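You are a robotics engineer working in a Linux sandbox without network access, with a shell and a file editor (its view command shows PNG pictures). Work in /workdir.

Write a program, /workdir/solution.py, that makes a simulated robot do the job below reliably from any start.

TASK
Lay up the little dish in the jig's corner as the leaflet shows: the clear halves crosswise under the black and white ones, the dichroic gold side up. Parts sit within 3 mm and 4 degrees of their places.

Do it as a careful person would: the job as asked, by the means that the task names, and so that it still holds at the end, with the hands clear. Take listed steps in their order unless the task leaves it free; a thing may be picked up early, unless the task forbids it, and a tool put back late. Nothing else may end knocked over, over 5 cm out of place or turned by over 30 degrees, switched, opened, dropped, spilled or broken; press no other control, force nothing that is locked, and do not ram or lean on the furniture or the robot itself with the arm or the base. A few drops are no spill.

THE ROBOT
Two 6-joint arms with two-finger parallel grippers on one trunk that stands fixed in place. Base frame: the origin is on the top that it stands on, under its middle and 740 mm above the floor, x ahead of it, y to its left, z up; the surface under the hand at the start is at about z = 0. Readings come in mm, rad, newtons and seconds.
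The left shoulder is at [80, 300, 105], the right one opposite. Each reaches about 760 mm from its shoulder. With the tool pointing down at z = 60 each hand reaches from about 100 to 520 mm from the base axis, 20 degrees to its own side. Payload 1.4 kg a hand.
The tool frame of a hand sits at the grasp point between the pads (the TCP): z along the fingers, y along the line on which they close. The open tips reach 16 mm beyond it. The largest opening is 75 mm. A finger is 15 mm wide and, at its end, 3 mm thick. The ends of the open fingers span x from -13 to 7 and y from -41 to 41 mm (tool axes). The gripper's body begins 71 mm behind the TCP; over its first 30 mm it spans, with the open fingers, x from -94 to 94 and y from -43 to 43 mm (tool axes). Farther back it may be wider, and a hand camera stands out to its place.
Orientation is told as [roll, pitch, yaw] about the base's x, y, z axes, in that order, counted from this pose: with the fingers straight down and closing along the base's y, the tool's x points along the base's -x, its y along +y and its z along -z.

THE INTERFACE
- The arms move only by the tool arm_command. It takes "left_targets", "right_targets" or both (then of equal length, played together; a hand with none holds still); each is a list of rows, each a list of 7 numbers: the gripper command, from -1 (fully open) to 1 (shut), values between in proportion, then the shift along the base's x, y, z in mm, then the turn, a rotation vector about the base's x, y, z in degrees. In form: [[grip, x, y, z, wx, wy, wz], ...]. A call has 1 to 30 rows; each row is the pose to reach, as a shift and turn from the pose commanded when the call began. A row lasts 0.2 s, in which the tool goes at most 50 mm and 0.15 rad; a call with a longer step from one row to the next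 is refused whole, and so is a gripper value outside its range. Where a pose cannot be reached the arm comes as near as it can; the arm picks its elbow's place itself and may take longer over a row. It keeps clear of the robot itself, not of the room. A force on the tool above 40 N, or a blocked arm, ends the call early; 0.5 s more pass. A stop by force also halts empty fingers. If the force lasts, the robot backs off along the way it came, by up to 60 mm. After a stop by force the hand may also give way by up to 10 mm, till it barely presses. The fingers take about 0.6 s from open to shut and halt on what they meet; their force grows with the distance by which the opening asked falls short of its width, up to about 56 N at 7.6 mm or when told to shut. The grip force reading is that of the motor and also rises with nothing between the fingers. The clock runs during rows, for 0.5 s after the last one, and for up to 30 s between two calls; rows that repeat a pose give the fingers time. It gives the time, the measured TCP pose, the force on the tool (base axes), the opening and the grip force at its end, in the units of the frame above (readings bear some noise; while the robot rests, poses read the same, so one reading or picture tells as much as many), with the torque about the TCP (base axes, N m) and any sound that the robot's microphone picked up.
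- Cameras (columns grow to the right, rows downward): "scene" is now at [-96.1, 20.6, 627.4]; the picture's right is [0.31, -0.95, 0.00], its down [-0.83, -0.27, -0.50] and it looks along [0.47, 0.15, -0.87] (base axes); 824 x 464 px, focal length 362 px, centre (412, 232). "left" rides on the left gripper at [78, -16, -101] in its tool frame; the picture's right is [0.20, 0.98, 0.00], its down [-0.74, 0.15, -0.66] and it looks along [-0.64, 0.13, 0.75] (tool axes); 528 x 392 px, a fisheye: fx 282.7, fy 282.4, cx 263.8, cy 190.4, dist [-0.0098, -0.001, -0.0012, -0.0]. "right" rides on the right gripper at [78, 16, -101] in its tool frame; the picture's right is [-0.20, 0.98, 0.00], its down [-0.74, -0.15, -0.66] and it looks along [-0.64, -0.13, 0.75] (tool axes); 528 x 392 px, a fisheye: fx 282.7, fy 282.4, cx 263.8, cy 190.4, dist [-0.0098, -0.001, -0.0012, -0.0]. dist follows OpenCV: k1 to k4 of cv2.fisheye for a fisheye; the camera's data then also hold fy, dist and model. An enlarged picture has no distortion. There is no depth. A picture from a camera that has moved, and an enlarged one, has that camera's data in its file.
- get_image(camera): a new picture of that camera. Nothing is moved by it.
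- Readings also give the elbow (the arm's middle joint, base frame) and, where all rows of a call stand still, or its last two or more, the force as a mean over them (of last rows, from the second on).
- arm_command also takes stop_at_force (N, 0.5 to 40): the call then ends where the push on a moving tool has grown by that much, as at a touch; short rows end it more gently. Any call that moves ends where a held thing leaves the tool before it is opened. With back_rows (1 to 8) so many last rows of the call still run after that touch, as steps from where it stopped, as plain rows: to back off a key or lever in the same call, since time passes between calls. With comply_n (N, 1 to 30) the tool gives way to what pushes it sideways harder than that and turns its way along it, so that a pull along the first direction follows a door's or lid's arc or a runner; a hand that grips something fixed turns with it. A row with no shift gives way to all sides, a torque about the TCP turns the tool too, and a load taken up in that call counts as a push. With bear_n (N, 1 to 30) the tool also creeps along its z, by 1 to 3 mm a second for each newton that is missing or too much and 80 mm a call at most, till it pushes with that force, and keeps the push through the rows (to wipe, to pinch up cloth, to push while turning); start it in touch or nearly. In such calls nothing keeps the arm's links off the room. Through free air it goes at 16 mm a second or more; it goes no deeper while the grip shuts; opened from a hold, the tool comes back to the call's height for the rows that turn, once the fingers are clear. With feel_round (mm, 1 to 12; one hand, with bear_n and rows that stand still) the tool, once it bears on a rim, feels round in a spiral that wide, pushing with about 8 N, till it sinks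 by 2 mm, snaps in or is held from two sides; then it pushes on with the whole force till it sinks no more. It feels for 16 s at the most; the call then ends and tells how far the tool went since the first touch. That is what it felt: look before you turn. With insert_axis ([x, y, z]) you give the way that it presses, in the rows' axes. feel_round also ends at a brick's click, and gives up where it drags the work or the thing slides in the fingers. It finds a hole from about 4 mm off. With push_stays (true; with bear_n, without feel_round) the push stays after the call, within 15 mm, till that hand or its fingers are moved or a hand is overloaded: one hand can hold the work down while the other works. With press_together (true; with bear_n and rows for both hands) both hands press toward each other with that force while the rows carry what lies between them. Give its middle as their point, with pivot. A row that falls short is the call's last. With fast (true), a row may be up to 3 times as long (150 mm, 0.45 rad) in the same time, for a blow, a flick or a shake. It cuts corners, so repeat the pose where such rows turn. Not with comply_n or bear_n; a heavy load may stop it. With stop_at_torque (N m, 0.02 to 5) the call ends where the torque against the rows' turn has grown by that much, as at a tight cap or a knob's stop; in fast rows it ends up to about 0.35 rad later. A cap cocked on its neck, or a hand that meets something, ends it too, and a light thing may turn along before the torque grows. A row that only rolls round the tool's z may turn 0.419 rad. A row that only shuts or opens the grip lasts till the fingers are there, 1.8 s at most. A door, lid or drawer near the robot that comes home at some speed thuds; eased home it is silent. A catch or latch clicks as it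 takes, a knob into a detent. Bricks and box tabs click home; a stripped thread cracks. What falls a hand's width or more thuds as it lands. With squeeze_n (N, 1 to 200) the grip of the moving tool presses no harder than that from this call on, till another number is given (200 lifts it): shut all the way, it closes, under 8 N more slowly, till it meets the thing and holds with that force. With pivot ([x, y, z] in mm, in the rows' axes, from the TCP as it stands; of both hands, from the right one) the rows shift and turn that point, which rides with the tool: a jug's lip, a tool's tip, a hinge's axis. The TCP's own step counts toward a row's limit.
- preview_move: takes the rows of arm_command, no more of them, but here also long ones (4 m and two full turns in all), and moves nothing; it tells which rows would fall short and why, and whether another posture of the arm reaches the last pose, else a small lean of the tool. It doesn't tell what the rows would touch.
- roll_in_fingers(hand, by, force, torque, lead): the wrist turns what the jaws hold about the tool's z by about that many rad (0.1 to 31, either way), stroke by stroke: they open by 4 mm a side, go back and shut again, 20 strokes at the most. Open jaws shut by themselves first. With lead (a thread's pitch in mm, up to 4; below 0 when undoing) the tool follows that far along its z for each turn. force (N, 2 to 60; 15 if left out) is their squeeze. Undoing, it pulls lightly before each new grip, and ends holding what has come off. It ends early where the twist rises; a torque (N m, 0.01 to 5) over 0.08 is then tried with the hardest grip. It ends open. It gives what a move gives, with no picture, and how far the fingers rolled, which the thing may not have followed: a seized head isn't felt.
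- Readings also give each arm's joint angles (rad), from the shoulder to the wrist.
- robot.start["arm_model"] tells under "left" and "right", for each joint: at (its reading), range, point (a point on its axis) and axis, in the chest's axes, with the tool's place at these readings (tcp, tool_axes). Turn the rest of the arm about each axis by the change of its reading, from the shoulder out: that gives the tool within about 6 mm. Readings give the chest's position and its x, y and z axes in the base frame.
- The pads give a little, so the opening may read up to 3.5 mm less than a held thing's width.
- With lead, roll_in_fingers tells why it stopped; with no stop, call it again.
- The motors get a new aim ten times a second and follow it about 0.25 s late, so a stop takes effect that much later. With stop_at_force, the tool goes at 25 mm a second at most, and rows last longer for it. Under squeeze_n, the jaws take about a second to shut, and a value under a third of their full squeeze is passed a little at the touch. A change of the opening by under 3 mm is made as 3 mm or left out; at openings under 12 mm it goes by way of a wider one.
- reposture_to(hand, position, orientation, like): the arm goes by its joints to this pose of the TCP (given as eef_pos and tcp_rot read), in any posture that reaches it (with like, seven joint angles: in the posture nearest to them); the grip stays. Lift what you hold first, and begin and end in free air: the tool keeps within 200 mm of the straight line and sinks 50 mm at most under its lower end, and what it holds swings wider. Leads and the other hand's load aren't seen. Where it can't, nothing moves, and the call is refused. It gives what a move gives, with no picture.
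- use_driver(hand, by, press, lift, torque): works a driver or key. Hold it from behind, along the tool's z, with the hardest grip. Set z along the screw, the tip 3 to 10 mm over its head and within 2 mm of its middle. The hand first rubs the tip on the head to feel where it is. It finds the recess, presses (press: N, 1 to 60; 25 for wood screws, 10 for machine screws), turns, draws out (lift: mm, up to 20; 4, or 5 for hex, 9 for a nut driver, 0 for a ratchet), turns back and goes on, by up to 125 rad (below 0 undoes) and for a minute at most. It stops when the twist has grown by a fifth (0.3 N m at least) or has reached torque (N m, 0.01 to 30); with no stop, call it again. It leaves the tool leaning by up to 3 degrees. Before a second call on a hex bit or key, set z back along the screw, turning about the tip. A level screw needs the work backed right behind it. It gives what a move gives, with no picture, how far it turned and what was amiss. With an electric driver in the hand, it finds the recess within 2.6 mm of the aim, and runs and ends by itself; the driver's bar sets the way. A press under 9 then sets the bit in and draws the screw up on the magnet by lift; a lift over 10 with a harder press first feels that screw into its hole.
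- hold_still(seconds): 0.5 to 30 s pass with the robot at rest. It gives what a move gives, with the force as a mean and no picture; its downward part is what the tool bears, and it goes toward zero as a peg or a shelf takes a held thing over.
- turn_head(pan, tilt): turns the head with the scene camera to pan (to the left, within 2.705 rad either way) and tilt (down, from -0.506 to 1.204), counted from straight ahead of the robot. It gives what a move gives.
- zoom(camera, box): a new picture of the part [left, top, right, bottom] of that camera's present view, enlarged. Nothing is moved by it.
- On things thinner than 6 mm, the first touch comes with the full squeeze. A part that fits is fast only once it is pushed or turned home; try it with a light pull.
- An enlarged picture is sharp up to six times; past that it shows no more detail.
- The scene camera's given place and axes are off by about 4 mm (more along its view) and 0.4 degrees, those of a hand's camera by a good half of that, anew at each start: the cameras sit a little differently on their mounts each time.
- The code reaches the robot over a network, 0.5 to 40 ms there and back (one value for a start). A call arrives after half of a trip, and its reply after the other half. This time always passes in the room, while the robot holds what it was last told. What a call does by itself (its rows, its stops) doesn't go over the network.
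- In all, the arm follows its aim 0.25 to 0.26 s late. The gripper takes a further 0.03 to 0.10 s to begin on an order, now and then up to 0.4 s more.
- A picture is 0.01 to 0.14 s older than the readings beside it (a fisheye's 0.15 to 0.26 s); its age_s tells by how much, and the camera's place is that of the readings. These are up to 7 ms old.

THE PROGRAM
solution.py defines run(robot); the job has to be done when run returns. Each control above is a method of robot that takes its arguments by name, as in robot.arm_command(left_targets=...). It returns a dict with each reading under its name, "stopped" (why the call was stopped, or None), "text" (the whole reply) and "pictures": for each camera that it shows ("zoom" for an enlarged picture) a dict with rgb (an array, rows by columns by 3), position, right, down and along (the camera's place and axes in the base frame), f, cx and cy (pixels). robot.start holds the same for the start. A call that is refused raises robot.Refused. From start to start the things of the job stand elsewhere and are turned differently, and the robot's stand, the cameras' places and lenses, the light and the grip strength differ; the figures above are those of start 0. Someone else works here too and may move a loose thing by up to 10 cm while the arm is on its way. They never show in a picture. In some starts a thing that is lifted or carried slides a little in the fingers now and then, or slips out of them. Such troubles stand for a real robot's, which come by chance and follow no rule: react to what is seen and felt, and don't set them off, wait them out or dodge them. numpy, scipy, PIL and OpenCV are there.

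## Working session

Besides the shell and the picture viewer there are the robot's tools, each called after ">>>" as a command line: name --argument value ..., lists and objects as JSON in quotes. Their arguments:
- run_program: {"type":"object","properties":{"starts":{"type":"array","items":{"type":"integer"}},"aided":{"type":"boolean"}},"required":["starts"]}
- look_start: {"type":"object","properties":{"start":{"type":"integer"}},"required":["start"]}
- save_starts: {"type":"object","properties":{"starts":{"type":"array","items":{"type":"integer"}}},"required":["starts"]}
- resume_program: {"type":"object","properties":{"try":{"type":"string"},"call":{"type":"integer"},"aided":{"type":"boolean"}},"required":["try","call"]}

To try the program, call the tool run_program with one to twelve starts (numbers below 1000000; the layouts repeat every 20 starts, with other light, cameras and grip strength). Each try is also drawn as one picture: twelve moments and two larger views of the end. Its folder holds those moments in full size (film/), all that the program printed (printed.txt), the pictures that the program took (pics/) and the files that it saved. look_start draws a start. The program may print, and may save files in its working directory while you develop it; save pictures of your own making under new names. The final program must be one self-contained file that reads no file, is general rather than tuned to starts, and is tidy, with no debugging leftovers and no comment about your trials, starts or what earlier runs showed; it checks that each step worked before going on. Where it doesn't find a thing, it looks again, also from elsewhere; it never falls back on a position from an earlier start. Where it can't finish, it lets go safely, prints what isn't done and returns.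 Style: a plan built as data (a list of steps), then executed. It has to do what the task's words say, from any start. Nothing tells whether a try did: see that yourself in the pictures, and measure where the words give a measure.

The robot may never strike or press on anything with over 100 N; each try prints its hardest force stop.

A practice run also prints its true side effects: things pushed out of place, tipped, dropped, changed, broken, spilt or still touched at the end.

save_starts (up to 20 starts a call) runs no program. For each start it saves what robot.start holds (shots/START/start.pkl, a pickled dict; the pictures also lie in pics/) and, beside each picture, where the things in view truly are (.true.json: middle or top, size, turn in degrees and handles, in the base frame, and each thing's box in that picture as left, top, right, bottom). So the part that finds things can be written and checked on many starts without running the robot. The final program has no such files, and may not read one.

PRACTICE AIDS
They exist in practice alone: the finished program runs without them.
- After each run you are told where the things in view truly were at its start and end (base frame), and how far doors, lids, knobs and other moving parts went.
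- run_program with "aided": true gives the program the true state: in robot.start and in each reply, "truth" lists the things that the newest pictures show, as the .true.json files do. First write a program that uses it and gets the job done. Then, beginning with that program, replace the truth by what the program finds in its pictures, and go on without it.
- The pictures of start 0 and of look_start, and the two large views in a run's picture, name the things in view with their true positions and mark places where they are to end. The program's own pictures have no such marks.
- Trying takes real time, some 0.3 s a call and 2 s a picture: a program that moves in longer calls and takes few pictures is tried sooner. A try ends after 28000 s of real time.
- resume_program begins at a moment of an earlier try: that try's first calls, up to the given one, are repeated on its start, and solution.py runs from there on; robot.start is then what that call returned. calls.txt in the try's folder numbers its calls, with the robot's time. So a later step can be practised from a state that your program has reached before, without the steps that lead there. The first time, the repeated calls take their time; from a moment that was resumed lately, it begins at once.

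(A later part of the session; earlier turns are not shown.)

View /workdir/dev/a.png

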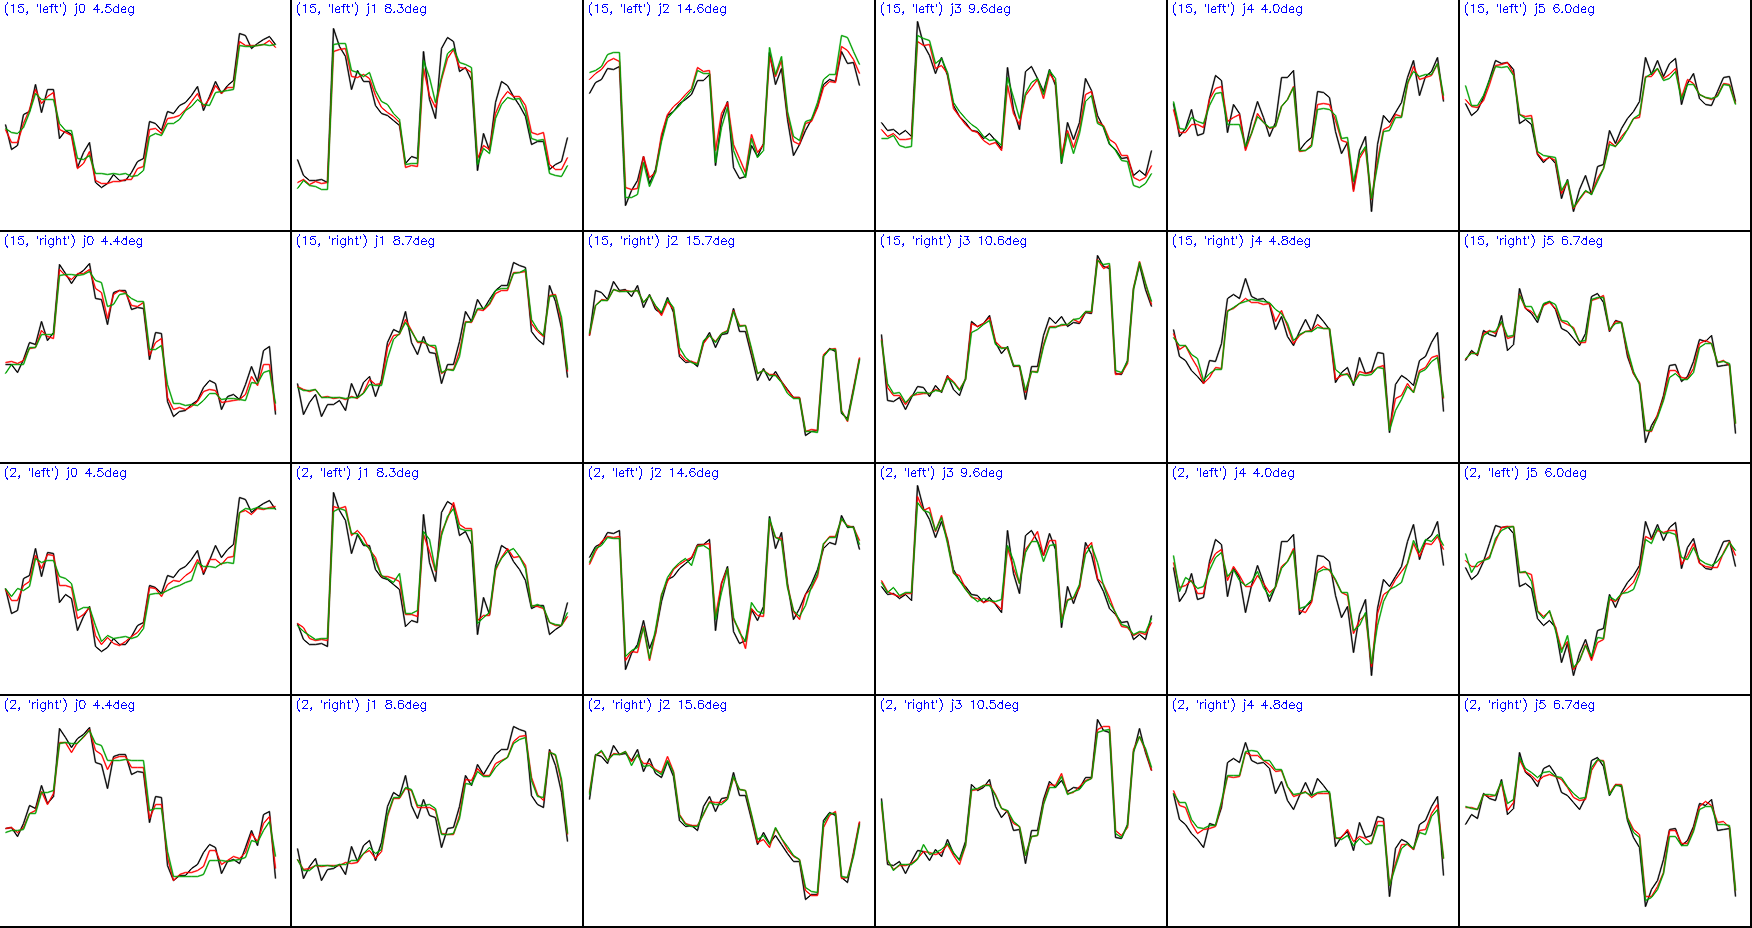

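```bash
cd /workdir && ls -la . src dev && cat src/00_head.py src/10_geometry.py
```

```text
.:
total 36
drwxr-xr-x  8 agent agent 4096 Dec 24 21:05 .
drwxr-xr-x 22 root  root  4096 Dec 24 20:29 ..
drwxr-xr-x  2 agent agent 4096 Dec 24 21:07 dev
drwxr-xr-x  2 agent agent 4096 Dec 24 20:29 pics
drwxr-xr-x  8 agent agent 4096 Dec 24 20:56 runs
drwxr-xr-x 22 agent agent 4096 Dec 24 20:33 shots
-rw-r--r--  1 agent agent 3162 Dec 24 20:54 solution.py
drwxr-xr-x  2 agent agent 4096 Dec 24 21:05 src
drwxr-xr-x  3 agent agent 4096 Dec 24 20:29 start0

dev:
total 251552
drwxr-xr-x 2 agent agent      4096 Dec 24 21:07 .
drwxr-xr-x 8 agent agent      4096 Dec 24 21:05 ..
-rw-r--r-- 1 agent agent      4648 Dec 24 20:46 T5.pkl
-rw-r--r-- 1 agent agent 241803994 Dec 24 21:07 VS.pkl
-rw-r--r-- 1 agent agent    433822 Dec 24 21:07 a.png
-rw-r--r-- 1 agent agent   3140870 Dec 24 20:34 all0.png
-rw-r--r-- 1 agent agent   3297209 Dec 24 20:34 all1.png
-rw-r--r-- 1 agent agent   2995268 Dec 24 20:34 all2.png
-rw-r--r-- 1 agent agent   1168719 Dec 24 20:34 all3.png
-rw-r--r-- 1 agent agent   2227635 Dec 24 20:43 b.png
-rw-r--r-- 1 agent agent       709 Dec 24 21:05 core.py
-rw-r--r-- 1 agent agent      1792 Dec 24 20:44 geo.py
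-rw-r--r-- 1 agent agent    184055 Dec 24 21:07 ident.pkl
-rw-r--r-- 1 agent agent      8411 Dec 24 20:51 layouts.pkl
-rw-r--r-- 1 agent agent      1637 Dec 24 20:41 lib0.py
-rw-r--r-- 1 agent agent   1165870 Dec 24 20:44 s_off.png
-rw-r--r-- 1 agent agent   1069647 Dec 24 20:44 s_sheet.png
-rw-r--r-- 1 agent agent       453 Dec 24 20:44 t1.py
-rw-r--r-- 1 agent agent      1004 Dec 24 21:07 t10.py
-rw-r--r-- 1 agent agent      1576 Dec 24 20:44 t2.py
-rw-r--r-- 1 agent agent      2408 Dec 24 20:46 t3.py
-rw-r--r-- 1 agent agent      2361 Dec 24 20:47 t4.py
-rw-r--r-- 1 agent agent      2400 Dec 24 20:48 t5.py
-rw-r--r-- 1 agent agent      1081 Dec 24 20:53 t6.py
-rw-r--r-- 1 agent agent      3333 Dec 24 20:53 t7.py
-rw-r--r-- 1 agent agent      3655 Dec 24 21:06 t8.py
-rw-r--r-- 1 agent agent      2105 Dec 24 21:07 t9.py
-rw-r--r-- 1 agent agent      4096 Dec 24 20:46 trk.py

src:
total 32
drwxr-xr-x 2 agent agent 4096 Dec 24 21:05 .
drwxr-xr-x 8 agent agent 4096 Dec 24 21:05 ..
-rw-r--r-- 1 agent agent  401 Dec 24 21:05 00_head.py
-rw-r--r-- 1 agent agent 7689 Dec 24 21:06 10_geometry.py
-rw-r--r-- 1 agent agent 5788 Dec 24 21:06 20_fixtures.py
-rw-r--r-- 1 agent agent 3045 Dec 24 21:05 30_kinematics.py
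"""Lays up the little glass dish in the jig's corner.

The head camera finds the jig and the two rests. The arms' readings are only rough, so near the work each
hand matches the jig's or a rest's edges in its own camera and steers its fingertips by that.
"""
from dataclasses import dataclass
from itertools import product

import cv2
import numpy as np
from scipy.spatial.transform import Rotation


# ---------------------------------------------------------------- geometry (mm; 4 x 4 poses)

def pose(rotation=np.eye(3), position=(0, 0, 0)):
    T = np.eye(4)
    T[:3, :3], T[:3, 3] = rotation, position
    return T


def turn(vector):
    """Rotation matrix of a rotation vector (rad)."""
    return cv2.Rodrigues(np.asarray(vector, float))[0]


def turn_vector(rotation):
    return Rotation.from_matrix(rotation).as_rotvec()


def flat(x, y, yaw=0.0, z=0.0):
    """A level pose; yaw in degrees."""
    return pose(turn([0, 0, np.radians(yaw)]), (x, y, z))


def yaw_of(T):
    return np.degrees(np.arctan2(T[1, 0], T[0, 0]))


def wrap(angle, period=360.0):
    return (angle + period / 2) % period - period / 2


def inverse(T):
    return pose(T[:3, :3].T, -T[:3, :3].T @ T[:3, 3])


def carry(T, points):
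    return np.asarray(points, float) @ T[:3, :3].T + T[:3, 3]


def nudge(v):
    """The pose of a small shift (v[:3], mm) and turn (v[3:], degrees)."""
    return pose(turn(np.radians(v[3:])), v[:3])


def gap(goal, T):
    """Shift (mm) and turn (degrees) from T to goal, in the axes that both are given in."""
    return np.r_[goal[:3, 3] - T[:3, 3], np.degrees(turn_vector(goal[:3, :3] @ T[:3, :3].T))]


def moved(T, step):
    """T shifted and turned about its own origin; the reverse of gap."""
    return pose(turn(np.radians(step[3:])) @ T[:3, :3], T[:3, 3] + step[:3])


def raised(T, height):
    return pose(T[:3, :3], T[:3, 3] + [0, 0, height])


def norm(v):
    return np.linalg.norm(v, axis=-1)


def box_corners(xs, ys, zs):
    return np.array([(x, y, z) for x in xs for y in ys for z in zs], float)


def robust_fit(residuals, spread, scale, start=None, rounds=5):
    """Gauss-Newton with Cauchy weights; spread holds each unknown's prior deviation from zero.

    Returns the unknowns, the residuals and the unknowns' covariance."""
    spread = np.asarray(spread, float)
    x = np.zeros(len(spread)) if start is None else np.array(start, float)
    for _ in range(rounds):
        r = residuals(x)
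        J = np.column_stack([(residuals(x + 0.01 * e) - r) / 0.01 for e in np.eye(len(x))])
        w = 0.1 / (scale ** 2 + r ** 2)
        covariance = np.linalg.inv(J.T @ (J * w[:, None]) + np.diag(spread ** -2))
        x = x - covariance @ (J.T @ (w * r) + x / spread ** 2)
    return x, residuals(x), covariance


# ---------------------------------------------------------------- pictures

def blueness(rgb):
    return (rgb[..., 2] - (rgb[..., 0] + rgb[..., 1]) / 2) / (rgb.sum(-1) + 30)


def ramp(value, low, high):
    return np.clip((value - low) / (high - low), 0, 1)


def blur(image, sigma):
    return cv2.GaussianBlur(image, (0, 0), sigma)


class View:
    """A picture with its lens, its camera's pose and a mask of what isn't hidden."""

    def __init__(self, picture):
        self.rgb = picture["rgb"].astype(np.float32)
        self.focal = np.array([picture["f"], picture.get("fy", picture["f"])])
        self.centre = np.array([picture["cx"], picture["cy"]])
        self.fisheye = picture["dist"] if picture.get("model") == "fisheye" else None
        u, _, vt = np.linalg.svd(np.column_stack([picture[k] for k in ("right", "down", "along")]))
        self.pose = pose(u @ vt, picture["position"])
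        self.free = np.ones(self.rgb.shape[:2], np.uint8)
        if self.fisheye is not None:
            v, u = np.indices(self.free.shape)
            self.free[np.hypot(u - self.centre[0], v - self.centre[1]) > 0.98 * self.focal[0]] = 0

    def _stretch(self, angle):
        return 1 + sum(k * angle ** (2 * i + 2) for i, k in enumerate(self.fisheye))

    def pixels(self, points, camera=None):
        p = carry(inverse(self.pose if camera is None else camera), points)
        if self.fisheye is None:
            xy = p[..., :2] / np.maximum(p[..., 2:], 1e-3)
        else:
            r = np.hypot(p[..., 0], p[..., 1]) + 1e-9
            angle = np.minimum(np.arctan2(r, p[..., 2]), 1.5)
            xy = p[..., :2] * (angle * self._stretch(angle) / r)[..., None]
        return xy * self.focal + self.centre

    def rays(self, pixels, camera=None):
        xy = (np.asarray(pixels, float) - self.centre) / self.focal
        r = norm(xy) + 1e-9
        angle = np.arctan(r) if self.fisheye is None else r
        if self.fisheye is not None:
            for _ in range(3):
                angle = r / self._stretch(np.minimum(angle, 1.5))
        d = np.concatenate([xy * (np.sin(angle) / r)[..., None], np.cos(angle)[..., None]], -1)
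        return d @ (self.pose if camera is None else camera)[:3, :3].T

    def hide(self, corners, margin):
        """Masks the picture of a convex body, with a margin in pixels."""
        i, j = np.triu_indices(len(corners), 1)
        points = np.vstack([corners[i] + t * (corners[j] - corners[i]) for t in (0, 0.25, 0.5, 0.75, 1)])
        hull = cv2.convexHull(np.clip(self.pixels(points), -5000, 5000).round().astype(np.int32))
        cv2.fillConvexPoly(self.free, hull, 0)
        cv2.polylines(self.free, [hull], True, 0, 2 * margin + 1)

    def shows(self, pixels, border=3):
        h, w = self.free.shape
        inside = (pixels >= border).all(-1) & (pixels < [w - 1 - border, h - 1 - border]).all(-1)
        u, v = np.clip(pixels[..., 0], 0, w - 1), np.clip(pixels[..., 1], 0, h - 1)
        return inside & (self.free[v.round().astype(int), u.round().astype(int)] > 0)

    def top_view(self, frame, half, grain):
        """The x-y plane of frame, to half (x, y) about its origin: colours and mask, [row y, column x]."""
        x, y = np.meshgrid(*(np.arange(-int(h / grain), int(h / grain) + 1) * grain for h in half))
        px = self.pixels(carry(frame, np.stack([x, y, 0 * x], -1)))
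        per_cell = grain * self.focal[0] / norm(frame[:3, 3] - self.pose[:3, 3])
        source = blur(self.rgb, 0.4 * per_cell) if per_cell > 1.3 else self.rgb
        maps = np.clip(px, -10, 10000).astype(np.float32)
        return cv2.remap(source, maps[..., 0], maps[..., 1], cv2.INTER_LINEAR), self.shows(px, 1)


def profiles(image, pixels, normals, offsets):
    """The image's values along each normal, averaged a little across it."""
    across = normals[:, ::-1] * [1, -1]
    total = 0
    for side in (-1.5, 0, 1.5):
        q = (pixels + side * across)[:, None] + offsets[None, :, None] * normals[:, None]
        q = q.astype(np.float32)
        total = total + cv2.remap(image, q[..., 0], q[..., 1], cv2.INTER_LINEAR, borderMode=cv2.BORDER_REPLICATE)
    return total / 3


def find_edges(image, pixels, normals, reach, least, lines=False):
    """Near each pixel, the steepest rise along its normal (or the darkest line), and whether it is over least."""
    offsets = np.arange(-reach - 1.5, reach + 1.51, 0.5)
    v, offsets = profiles(image, pixels, normals, offsets), offsets[3:-3]
    strength = (v[:, 6:] + v[:, :-6]) / 2 - v[:, 3:-3] if lines else v[:, 5:-1] - v[:, 1:-5]
    k = np.clip((strength * np.exp(-0.5 * (offsets / reach) ** 2)).argmax(1), 1, len(offsets) - 2)
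    rows = np.arange(len(k))
    a, b, c = (strength[rows, k + d] for d in (-1, 0, 1))
    offset = offsets[k] + 0.5 * np.clip(0.5 * (a - c) / np.minimum(a - 2 * b + c, -1e-6), -1, 1)
    ok = (b > least) & (b >= a) & (b >= c)
    if lines:
        ok &= np.abs(v[rows, k + 6] - v[rows, k]) < 1.5 * b
    return pixels + offset[:, None] * normals, ok


def edge_normals(view, edge, camera=None):
    """Pixels of an edge's points (rows of place and direction), with unit normals to their right."""
    px = view.pixels(edge[:, :3], camera)
    t = view.pixels(edge[:, :3] + 0.5 * edge[:, 3:], camera) - px
    return px, (t / (norm(t)[:, None] + 1e-9))[:, ::-1] * [-1, 1]
```

```bash
cd /workdir && cat src/20_fixtures.py src/30_kinematics.py dev/core.py dev/lib0.py
```

```text
# ---------------------------------------------------------------- the jig and the rests

# Red less blue of each stuff, roughly: it tells which way an edge between two of them rises.
TABLE, WOOD, PAPER, METAL, MAT = -70, 75, 45, 0, 1
PAPER_TOP, FENCE_TOP, MAT_TOP, RIB_TOP = 12.0, 17.5, 12.0, 19.0
REST_BOXES = [((-135, -62, 0), (135, 62, MAT_TOP - 0.2), WOOD), ((-130, -57, MAT_TOP - 0.2), (130, 57, MAT_TOP), MAT)]
# The jig's origin is the fence's inner corner; x runs along one fence, -y along the other.
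JIG_BOXES = [((-24.5, -142.8, 0), (142.8, 24.5, PAPER_TOP - 0.2), WOOD),
             ((0, -140, PAPER_TOP - 0.2), (140, 0, PAPER_TOP), PAPER),
             ((-21.8, 0, PAPER_TOP - 0.2), (120.6, 21.8, FENCE_TOP), METAL),
             ((-21.8, -120.6, PAPER_TOP - 0.2), (0, 0, FENCE_TOP), METAL)]
JIG_LINES = [((100.8, 0), (100.8, -100.8)), ((0, -100.8), (100.8, -100.8))]
JIG_SCREWS = [(-10.8, 10.8, 18.2), (105.5, 10.8, 18.2), (-10.8, -105.5, 18.2), (132.6, 12.6, 12.6), (-12.6, -132.6, 12.6)]
SCREW_RADIUS = 3.2


def along(a, b, z, spacing=3.0):
    """Points on a level line, each followed by the line's direction."""
    a, b = np.array(a, float), np.array(b, float)
    n = max(2, int(norm(b - a) / spacing))
    return [(*(a + (b - a) * (k + 0.5) / n), z, *((b - a) / norm(b - a)), 0) for k in range(n)]


def around(centre, radius, n):
    """Points on a level circle, each followed by the circle's direction."""
    angles = np.arange(n) * 2 * np.pi / n
    return [(*(centre + radius * np.array([c, s, 0])), -s, c, 0) for c, s in zip(np.cos(angles), np.sin(angles))]


def round_rectangle(low, high, z, spacing=3.0):
    ring = [low[:2], (high[0], low[1]), high[:2], (low[0], high[1]), low[:2]]
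    return [p for a, b in zip(ring, ring[1:]) for p in along(a, b, z, spacing)]


JIG_MARKS = ([p for a, b in JIG_LINES for p in along(a, b, PAPER_TOP)]
             + [p for screw in JIG_SCREWS for p in around(screw, SCREW_RADIUS, 12)])


class Fixture:
    """The jig or a rest: boxes whose edges are matched to a picture."""

    def __init__(self, name, boxes, where, marks=()):
        self.name, self.pose = name, where
        self.low, self.high, self.stuff = (np.array(v, float) for v in zip(*boxes))
        self.middle = (self.low[0] + self.high[0]) / 2
        self.edges = np.array([p for low, high in zip(self.low, self.high)
                               for z in (high[2], low[2])[:1 if high[2] - low[2] < 1 else 2]
                               for p in round_rectangle(low, high, z)])
        self.marks = np.reshape(marks, (-1, 6))

    def distance(self, point):
        """How far a point is outside the outline, seen from above; negative inside."""
        p = carry(inverse(self.pose), point)[..., :2]
        return np.maximum(self.low[0, :2] - p, p - self.high[0, :2]).max(-1)

    def _cast(self, origin, rays):
        rays = np.where(np.abs(rays) < 1e-9, 1e-9, rays)[:, None]
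        a, b = (self.low - origin) / rays, (self.high - origin) / rays
        enter, leave = np.minimum(a, b).max(-1), np.maximum(a, b).min(-1)
        depth = np.where((enter <= leave) & (enter > 0), enter, np.inf)
        return np.where(np.isfinite(depth.min(1)), self.stuff[depth.argmin(1)], TABLE), depth.min(1)

    def _edges(self, view, camera, outline_only):
        """The edge points that a camera at this pose (in the fixture's frame) should see."""
        px, normals = edge_normals(view, self.edges, camera)
        keep = view.shows(px, 4)
        points, px, normals = self.edges[keep, :3], px[keep], normals[keep]
        eye = camera[:3, 3]
        far_a, a, b, far_b = (self._cast(eye, view.rays(px + k * normals, camera))[0] for k in (-2.5, -0.2, 0.2, 2.5))
        reach, step = norm(points - eye), b - a
        keep = (self._cast(eye, (points - eye) / reach[:, None])[1] > reach - 0.3) & (np.abs(step) > 25)
        keep &= np.maximum(np.abs(far_a - a), np.abs(far_b - b)) <= 0.3 * np.abs(step)
        if outline_only:
            keep &= (a == TABLE) | (b == TABLE)
        return points[keep], px[keep], normals[keep] * np.sign(step[keep])[:, None], np.abs(step[keep])

    def match(self, view, camera_at, spread, reaches):
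        """Fits the unknowns of camera_at(unknowns), the camera's pose in the fixture's frame.

        Returns them, their covariance and how many of the expected edge points agree (count, share)."""
        warmth = blur(view.rgb[..., 0] - view.rgb[..., 2], 0.7)
        lightness = blur(view.rgb.mean(2), 0.5)
        off_table = -300 * ramp(blueness(blur(view.rgb, 1)), 0.04, 0.12).astype(np.float32)
        x = np.zeros(len(spread))
        for reach in reaches:
            coarse = reach > 5
            points, px, normals, step = self._edges(view, camera_at(x), coarse)
            if len(points) < 12:
                return x, np.diag(np.square(spread)), 0, 0.0
            found, ok = find_edges(off_table if coarse else warmth, px, normals, reach, step * (0.45 if coarse else 0.1))
            points, found, normals, expected = points[ok], found[ok], normals[ok], len(px)
            if len(self.marks) and not coarse:
                px, across = edge_normals(view, self.marks, camera_at(x))
                dark, ok = find_edges(lightness, px, across, reach, 3, lines=True)
                ok &= view.shows(px)
                points, found, normals = (np.vstack([a, b[ok]]) for a, b in
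                                          ((points, self.marks[:, :3]), (found, dark), (normals, across)))
                expected += ok.sum()
            x, misses, covariance = robust_fit(
                lambda v: ((view.pixels(points, camera_at(v)) - found) * normals).sum(1), spread, reach / 8, x)
        count = int((np.abs(misses) < 0.8).sum())
        return x, covariance, count, count / expected


# ---------------------------------------------------------------- an arm's joints

TIP = pose(position=(1, 0, 16))  # the middle between the fingertips, in the tool frame
TOOL_DOWN = np.diag([-1.0, 1.0, -1.0])
JOINTS = [0, 1, 3, 4, 5, 6]  # the readings that belong to real joints


def tip_reading(reply, side):
    rotation = Rotation.from_euler("xyz", reply[side + "_tcp_rot"]).as_matrix() @ TOOL_DOWN
    return pose(rotation, reply[side + "_eef_pos"]) @ TIP


class Linkage:
    """Forward and inverse kinematics of the fingertips, from the arm's model."""

    def __init__(self, start, side):
        model = start["arm_model"][side]
        chest = pose(np.array(start["chest axes"]).T, start["chest position"])
        self.home, self.limits = np.array(model["at"])[JOINTS], np.array(model["range"])[JOINTS]
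        self.points = carry(chest, np.array(model["point"])[JOINTS])
        axes = np.array(model["axis"])[JOINTS] @ chest[:3, :3].T
        self.axes = axes / norm(axes)[:, None]
        self.tip = tip_reading(start, side)
        self.base = self.points[0] * [1, 1, 0]
        self.span = norm(self.points[2] - self.points[1]) + norm(self.points[3] - self.points[2])

    def forward(self, q):
        """The tips' pose, the Jacobian (mm and degrees a radian) and the joints' places."""
        T, axes, points = np.eye(4), [], []
        for axis, point, angle in zip(self.axes, self.points, q - self.home):
            axes.append(T[:3, :3] @ axis)
            points.append(carry(T, point))
            R = turn(axis * angle)
            T = T @ pose(R, point - R @ point)
        T, axes, points = T @ self.tip, np.array(axes), np.array(points)
        return T, np.hstack([np.cross(axes, T[:3, 3] - points), np.degrees(axes)]).T, points

    def solve(self, goal, seed=None):
        """Joint angles for a pose of the tips (limits aside), or None."""
        if seed is None:
            seed = self.home.copy()
            out = goal[:3, 3] - self.base
            bearing = np.arctan2(out[1], out[0])
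            roll = np.radians(wrap(yaw_of(goal) + 180 - np.degrees(bearing)))
            seed[[0, 5]] = bearing * np.sign(self.axes[0, 2]), roll * np.sign(self.axes[5, 2])
        q, weights = np.array(seed, float), np.array([1, 1, 1, 4, 4, 4])
        for _ in range(25):
            T, J, _ = self.forward(q)
            miss, J = gap(goal, T) * weights, J * weights[:, None]
            if norm(miss) < 0.02:
                return q
            step = np.linalg.solve(J.T @ J + 20 * np.eye(6), J.T @ miss)
            q = q + step * min(1, 0.4 / np.abs(step).max())
        return None

    def room(self, goal):
        """How far (rad) the posture for a pose stays from the joints' limits and from a straight arm."""
        q = self.solve(goal)
        if q is None:
            return -1.0
        points = self.forward(q)[2]
        bend = 2 * np.arccos(min(1.0, norm(points[3] - points[1]) / self.span))
        return min((q - self.limits[:, 0]).min(), (self.limits[:, 1] - q).min(), (bend - 0.3) / 2)


import glob,pickle,json,sys,time
for f in sorted(glob.glob('/workdir/src/[0-8]*.py')): exec(compile(open(f).read(),f,'exec'))
np.set_printoptions(suppress=True,precision=2,linewidth=170)
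def show(ims,cols,name='a',k=1):
    ims=[cv2.resize(np.clip(i,0,255).astype(np.uint8),None,fx=k,fy=k,interpolation=cv2.INTER_CUBIC) for i in ims]
    ims=[np.dstack([i]*3) if i.ndim==2 else i for i in ims]
    h=max(i.shape[0] for i in ims);w=max(i.shape[1] for i in ims)
    ims=[np.pad(i,((0,h-i.shape[0]+2),(0,w-i.shape[1]+2),(0,0))) for i in ims]
    while len(ims)%cols: ims.append(ims[0]*0)
    cv2.imwrite(f'/workdir/dev/{name}.png',np.vstack([np.hstack(ims[i:i+cols]) for i in range(0,len(ims),cols)])[...,::-1])
import numpy as np, cv2, pickle, time
from scipy.spatial.transform import Rotation as Rot
R0=np.diag([-1.,1,-1])
def rpy(r): return Rot.from_euler('xyz',r).as_matrix()@R0
LOG=[];VERB=0
def keep(tag,r):
    d={k:v for k,v in r.items() if k!='pictures'}
    d['pics']={c:{k:v for k,v in p.items()} for c,p in r.get('pictures',{}).items()}
    LOG.append((tag,d))
class Arm:
    def __init__(s,robot,side):
        s.robot=robot;s.side=side;s.r=robot.start
        s.p=np.array(s.r[side+'_eef_pos']);s.R=rpy(s.r[side+'_tcp_rot']);s.g=-1
    def pos(s): return np.array(s.r[s.side+'_eef_pos'])
    def rot(s): return rpy(s.r[s.side+'_tcp_rot'])
    def move(s,dp,dw=(0,0,0),g=None,step=25,hold=1,**kw):
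        dp=np.array(dp,float);dw=np.array(dw,float)
        if g is not None: s.g=g
        n=int(max(1,np.ceil(np.linalg.norm(dp)/step),np.ceil(np.linalg.norm(dw)/7)))
        rows=[[s.g,*(dp*k/n),*(dw*k/n)] for k in range(1,n+1)]
        rows+=[rows[-1]]*hold
        t=time.time()
        s.r=s.robot.arm_command(**{s.side+'_targets':[[float(x) for x in r] for r in rows]},**kw)
        s.p=s.p+dp;s.R=Rot.from_rotvec(dw,degrees=True).as_matrix()@s.R
        q=s.side
        if VERB: print(f"{q} t={s.r['time']:.1f} rt={time.time()-t:.1f} cmd",s.p.round(1),'meas',s.pos(),'rot',s.r[q+'_tcp_rot'],'F',s.r[q+'_contact_force'],'op',s.r[q+'_opening'],s.r[q+'_finger_force'],s.r['stopped'],list(s.r.get('pictures',{})))
        return s.r
    def goto(s,p,yaw,n=2,**kw):
        for i in range(n):
            dw=Rot.from_matrix(rpy([0,0,np.radians(yaw)])@s.rot().T).as_rotvec(degrees=True)
            s.move(np.array(p)-s.pos(),dw,**kw)
```

```bash
cd /workdir && cat dev/t5.py dev/t8.py; cat solution.py | tail -80
```

```text
import sys;sys.path.insert(0,'dev')
from trk import *
import pickle,json,time
np.set_printoptions(suppress=True,precision=1,linewidth=170)
def blueness(c): return (c[...,2]-(c[...,0]+c[...,1])/2)/(c.sum(-1)+30)
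S=.5;X0,X1,Y0,Y1=0,700,-800,800
def feats(v):
    im=v.rect(inv(v.pose),X0,X1,Y0,Y1,11,S);b=blueness(im);seen=im.sum(2)>5
    blue=np.clip((b-.04)/.06,0,1)*seen;warm=np.clip((-b-.035)/.04,0,1)*seen
    ref=np.median(im[blue>.9].sum(1))
    dark=(1-blue)*(1-warm)*seen*np.clip((.95-im.sum(2)/ref)/.15,0,1)
    light=(1-blue)*seen*np.clip((im.sum(2)/ref-.95)/.2,0,1)
    return im,[blue,warm,dark,light]
def templ(kind,yaw):
    n=int(160*S);g=np.arange(-n,n+1)/S;X,Y=np.meshgrid(g,-g);c,s=np.cos(np.radians(yaw)),np.sin(np.radians(yaw))
    x,y=c*X+s*Y,-s*X+c*Y
    a,b=(83.5,83.5) if kind=='jig' else (135,62)
    d=np.maximum(abs(x)-a,abs(y)-b);N=lambda m:m/m.sum()
    out=N((d>3)&(d<12));ins=N(d<-1)
    if kind=='jig': return [out-ins*2,N((d<0)&(x>-57)&(y<57))*.5-N((d<0)&((x<-60)|(y>60)))*.3,0*ins,ins*.5]
    return [out*.7-ins*2,N((d<0)&(d>-5))-ins*.5,N(d<-6)*.7,0*ins]
R={}
for i in range(20):
    s=pickle.load(open(f'shots/{i}/start.pkl','rb'));v=View(s['pictures']['scene']);im,F=feats(v);t=time.time()
    tr={t['name']:t for t in json.load(open(f'shots/{i}/pics/000_scene.true.json'))['things']}
    found=[]
    for kind,yaws in (('jig',range(-180,180,5)),('rest',range(-180,0,4))):
        sc=np.array([sum(cv2.filter2D(f.astype(np.float32),-1,k.astype(np.float32),borderType=0) for f,k in zip(F,templ(kind,y)) if k.any()) for y in yaws])
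        for rep in range(2 if kind=='jig' else 3):
            k,r,c=np.unravel_index(sc.argmax(),sc.shape);found.append(np.array([X0+c/S,Y1-r/S,yaws[k],sc.max()*100]));sc[:,max(0,r-50):r+50,max(0,c-50):c+50]=-9
    print(i,*found,tr['ribbed sheet rest']['centre'][:2],tr['ribbed offcut rest']['centre'][:2])
    R[i]=(found[0],tr['ribbed sheet rest'],tr['ribbed offcut rest'])
pickle.dump(R,open('dev/layouts.pkl','wb'))
print(time.time()-t)
for i,(j,a,b) in R.items():
    J=flat(*j[:3]);A=flat(*a['centre'][:2],a['yaw']);B=flat(*b['centre'][:2],b['yaw'])
    P=np.vstack([carry(A,[[-90,0,0],[90,0,0]]),carry(J,[[-34,45,0],[16,34,0],[-34,-30,0],[16,-16,0]]),carry(B,[[-100,0,0],[-18,30,0],[52,30,0],[108,30,0],[108,-30,0]])])
    print(i,'L',np.hypot(P[:,0]-60,P[:,1]-300).astype(int),'R',np.hypot(P[:,0]-60,P[:,1]+300).astype(int))
exec(open('dev/core.py').read())
def finger(op,sg): return np.vstack([box_corners(xs,(sg*op/2,sg*(op/2+t)),(z,)) for z,xs,t in ((16,(-4.3,6.6),2.8),(-2,(-20.2,7.4),5.4))])
def upper(op,sg): return np.vstack([box_corners(xs,(sg*op/2,sg*(op/2+t)),(z,)) for z,xs,t in ((-2,(-20.2,7.4),5.4),(-55,(-70,9),24))])
def fingers(v,mount,op,x=np.zeros(3)):
    img=blur(v.rgb[...,2],.6);k=v.focal[0]/283
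    for r in (16,10,5,3,2):
        P,N=[],[]
        for sg in (-1,1):
            V=finger(op,sg);px=v.pixels(V+x,mount);h=cv2.convexHull(px.astype(np.float32),returnPoints=False).ravel()
            for i,j in zip(h,np.roll(h,-1)):
                if i>=4 and j>=4: continue
                d=px[j]-px[i];n=np.array([d[1],-d[0]])/norm(d);n*=np.sign(n@(px[i]-px.mean(0)))
                for t in (np.linspace(.35,.65,5) if i<4 and j<4 else np.linspace(.15,.85,12)): P.append(V[i]+t*(V[j]-V[i]));N.append(n)
        P,N=np.array(P),np.array(N);q,ok=find_edges(img,v.pixels(P+x,mount),N,r*k,10)
        x,m,c=robust_fit(lambda y:((v.pixels(P[ok]+y,mount)-q[ok])*N[ok]).sum(1),[4,4,4],r/8,x)
    return x,(abs(m)<.6).mean()
out={};IM=[];VS=[]
for st,J in ((15,flat(389,48.6,-90)),(2,flat(385,55,-90))):
  L=dict(pickle.load(open(f'runs/006_start{st}/log.pkl','rb')));jig=Fixture('jig',JIG_BOXES,J,JIG_MARKS)
  for side in ('left','right'):
    V=lambda t:View(L[t]['pics'][side]);lk=Linkage(L['start'],side)
    mount=TIP@inverse(tip_reading(L['start'],side))@V('start').pose
    for t in ['start']+[f'{side}g{g}' for g in (-1,-.5,0,.5)]+[side+'t0']:
        op=L[t][side+'_opening'];x,sh=fingers(V(t),mount,op);
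        if t.endswith('g-1'): off=x
    mount=inverse(TIP)@pose(p if 0 else np.eye(3),-off)@mount
    bias=np.zeros(6);rec=[]
    for t in [t for t in L if t.startswith(side)and 'side' not in t]:
        r=L[t];v=V(t);T=tip_reading(r,side);qr=lk.solve(T);G=lk.forward(qr+bias)[0];op=r[side+'_opening']
        v.pose=G@mount
        for sg in (-1,1):
            v.hide(carry(G@inverse(TIP),finger(op,sg)),4);v.hide(carry(G@inverse(TIP),upper(op,sg)),4)
        v.hide(carry(G@inverse(TIP),box_corners((-94,12),(-65,65),(-66,-110))),4)
        first=not rec
        x,c,n,sh=jig.match(v,lambda y:inverse(J)@G@nudge(y)@mount,[15]*3+[4]*3 if first else [4]*3+[1.5]*3,(40,30,20,12,6,4,3,3) if first else (14,8,4,3,3))
        G=G@nudge(x);qt=lk.solve(G,qr);bias=qt-qr
        if len(rec)%5==0 or t[len(side)]=='t' and G[2,3]<18: VS.append((v,inverse(J)@G@mount,mount,st,t))
        qc=lk.solve(pose(r['cmd'][1],r['cmd'][0])@TIP,qr);rec.append((t,qc,qr,qt,G,T,np.sqrt(np.diag(c)),n,sh))
        if t[len(side)]=='t': print(t,'cmd %.1f read %.1f true'%(r['cmd'][0][2]-16,T[2,3]),G[:3,3],'tips z',carry(G,[[0,-op/2,0],[0,op/2,0]])[:,2],'F',r[side+'_contact_force'][2],n) if r['cmd'][0][2]-16<T[2,3]-4 else None
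    print(np.mean([r[6] for r in rec],0),min(r[7] for r in rec),min(r[8] for r in rec))
    out[st,side]=rec
    IM.append(v.rgb*(.5+.5*v.free[...,None])*1.3)
pickle.dump(out,open('dev/ident.pkl','wb'))
show(IM,2)
L=dict(pickle.load(open('runs/005_start15/log.pkl','rb')));Ts=pickle.load(open('dev/T5.pkl','rb'))
for t in [f'jig{k}' for k in range(9)]+['s_jig']:
    v=View(list(L[t]['pics'].values())[0]);v.pose=inverse(Ts[t])
    if t!='s_jig':
        G=v.pose@inverse([m for _,_,m,st,tt in VS if st==15 and tt[0]=='l'][0])
        for sg in (-1,1):
            v.hide(carry(G@inverse(TIP),finger(75,sg)),4);v.hide(carry(G@inverse(TIP),upper(75,sg)),4)
        v.hide(carry(G@inverse(TIP),box_corners((-94,12),(-65,65),(-66,-110))),4)
    VS.append((v,v.pose,None,15,t))
pickle.dump([(v.__dict__,*r) for v,*r in VS],open('dev/VS.pkl','wb'))
import numpy as np, cv2, pickle, time
from scipy.spatial.transform import Rotation as Rot
R0=np.diag([-1.,1,-1])
def rpy(r): return Rot.from_euler('xyz',r).as_matrix()@R0
LOG=[];VERB=0
def keep(tag,r):
    d={k:v for k,v in r.items() if k!='pictures'}
    d['pics']={c:{k:v for k,v in p.items()} for c,p in r.get('pictures',{}).items()}
    LOG.append((tag,d))
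class Arm:
    def __init__(s,robot,side):
        s.robot=robot;s.side=side;s.r=robot.start
        s.p=np.array(s.r[side+'_eef_pos']);s.R=rpy(s.r[side+'_tcp_rot']);s.g=-1
    def pos(s): return np.array(s.r[s.side+'_eef_pos'])
    def rot(s): return rpy(s.r[s.side+'_tcp_rot'])
    def move(s,dp,dw=(0,0,0),g=None,step=25,hold=1,**kw):
        dp=np.array(dp,float);dw=np.array(dw,float)
        if g is not None: s.g=g
        n=int(max(1,np.ceil(np.linalg.norm(dp)/step),np.ceil(np.linalg.norm(dw)/7)))
        rows=[[s.g,*(dp*k/n),*(dw*k/n)] for k in range(1,n+1)]
        rows+=[rows[-1]]*hold
        t=time.time()
        s.r=s.robot.arm_command(**{s.side+'_targets':[[float(x) for x in r] for r in rows]},**kw)
        s.p=s.p+dp;s.R=Rot.from_rotvec(dw,degrees=True).as_matrix()@s.R
        q=s.side
        if VERB: print(f"{q} t={s.r['time']:.1f} rt={time.time()-t:.1f} cmd",s.p.round(1),'meas',s.pos(),'rot',s.r[q+'_tcp_rot'],'F',s.r[q+'_contact_force'],'op',s.r[q+'_opening'],s.r[q+'_finger_force'],s.r['stopped'],list(s.r.get('pictures',{})))
        return s.r
    def goto(s,p,yaw,n=2,**kw):
        for i in range(n):
            dw=Rot.from_matrix(rpy([0,0,np.radians(yaw)])@s.rot().T).as_rotvec(degrees=True)
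            s.move(np.array(p)-s.pos(),dw,**kw)
def run(robot):
    rng=np.random.default_rng(1)
    keep('start',robot.start)
    def shot(A,tag,pic=True):
        r=dict(robot.get_image(camera=A.side)) if pic else {}
        r.update({k:v for k,v in A.r.items() if k not in('pictures','truth')});r['cmd']=(A.p.copy(),A.R.copy());keep(tag,r)
    def sz(tag,p,w):
        c=robot.start['pictures']['scene'];d=np.array(p)-c['position']
        x=c['cx']+c['f']*(d@c['right'])/(d@c['along']);y=c['cy']+c['f']*(d@c['down'])/(d@c['along'])
        r=robot.zoom(camera='scene',box=[int(max(0,x-w)),int(max(0,y-w*.56)),int(min(823,x+w)),int(min(463,y+w*.56))]);keep(tag,r)
    for side,sg in (('left',1),('right',-1)):
        A=Arm(robot,side)
        A.goto([300,200*sg,120],0,n=1)
        A.goto([315,-20,75],-80*sg,n=1);shot(A,side+'0')
        c=A.p.copy();Rc=A.R.copy()
        for k in range(1,46):
            amp=[6,3,1.5][k%3]
            d=np.clip(A.p-c+rng.normal(0,amp,3),-10,10)+c-A.p
            w=rng.normal(0,amp*.15,3)-.2*Rot.from_matrix(A.R@Rc.T).as_rotvec(degrees=True)
            A.move(d,w,hold=1);shot(A,f'{side}{k}')
        A.goto([315,-20,50],-80*sg,n=2)
        for g in (-.5,0,.5,.8,1,-1):
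            A.move([0,0,0],g=g,hold=3);shot(A,f'{side}g{g}')
        A.move([0,0,0],g=.5,hold=3)
        for k in range(22):
            A.move([0,0,-1.5]);shot(A,f'{side}t{k}')
            if A.pos()[2]-A.p[2]>7:break
        sz(side+'side',A.pos(),68)
        A.move([0,0,60])
        A.goto([250,300*sg,120],0,n=1)
    pickle.dump(LOG,open('log.pkl','wb'))
```

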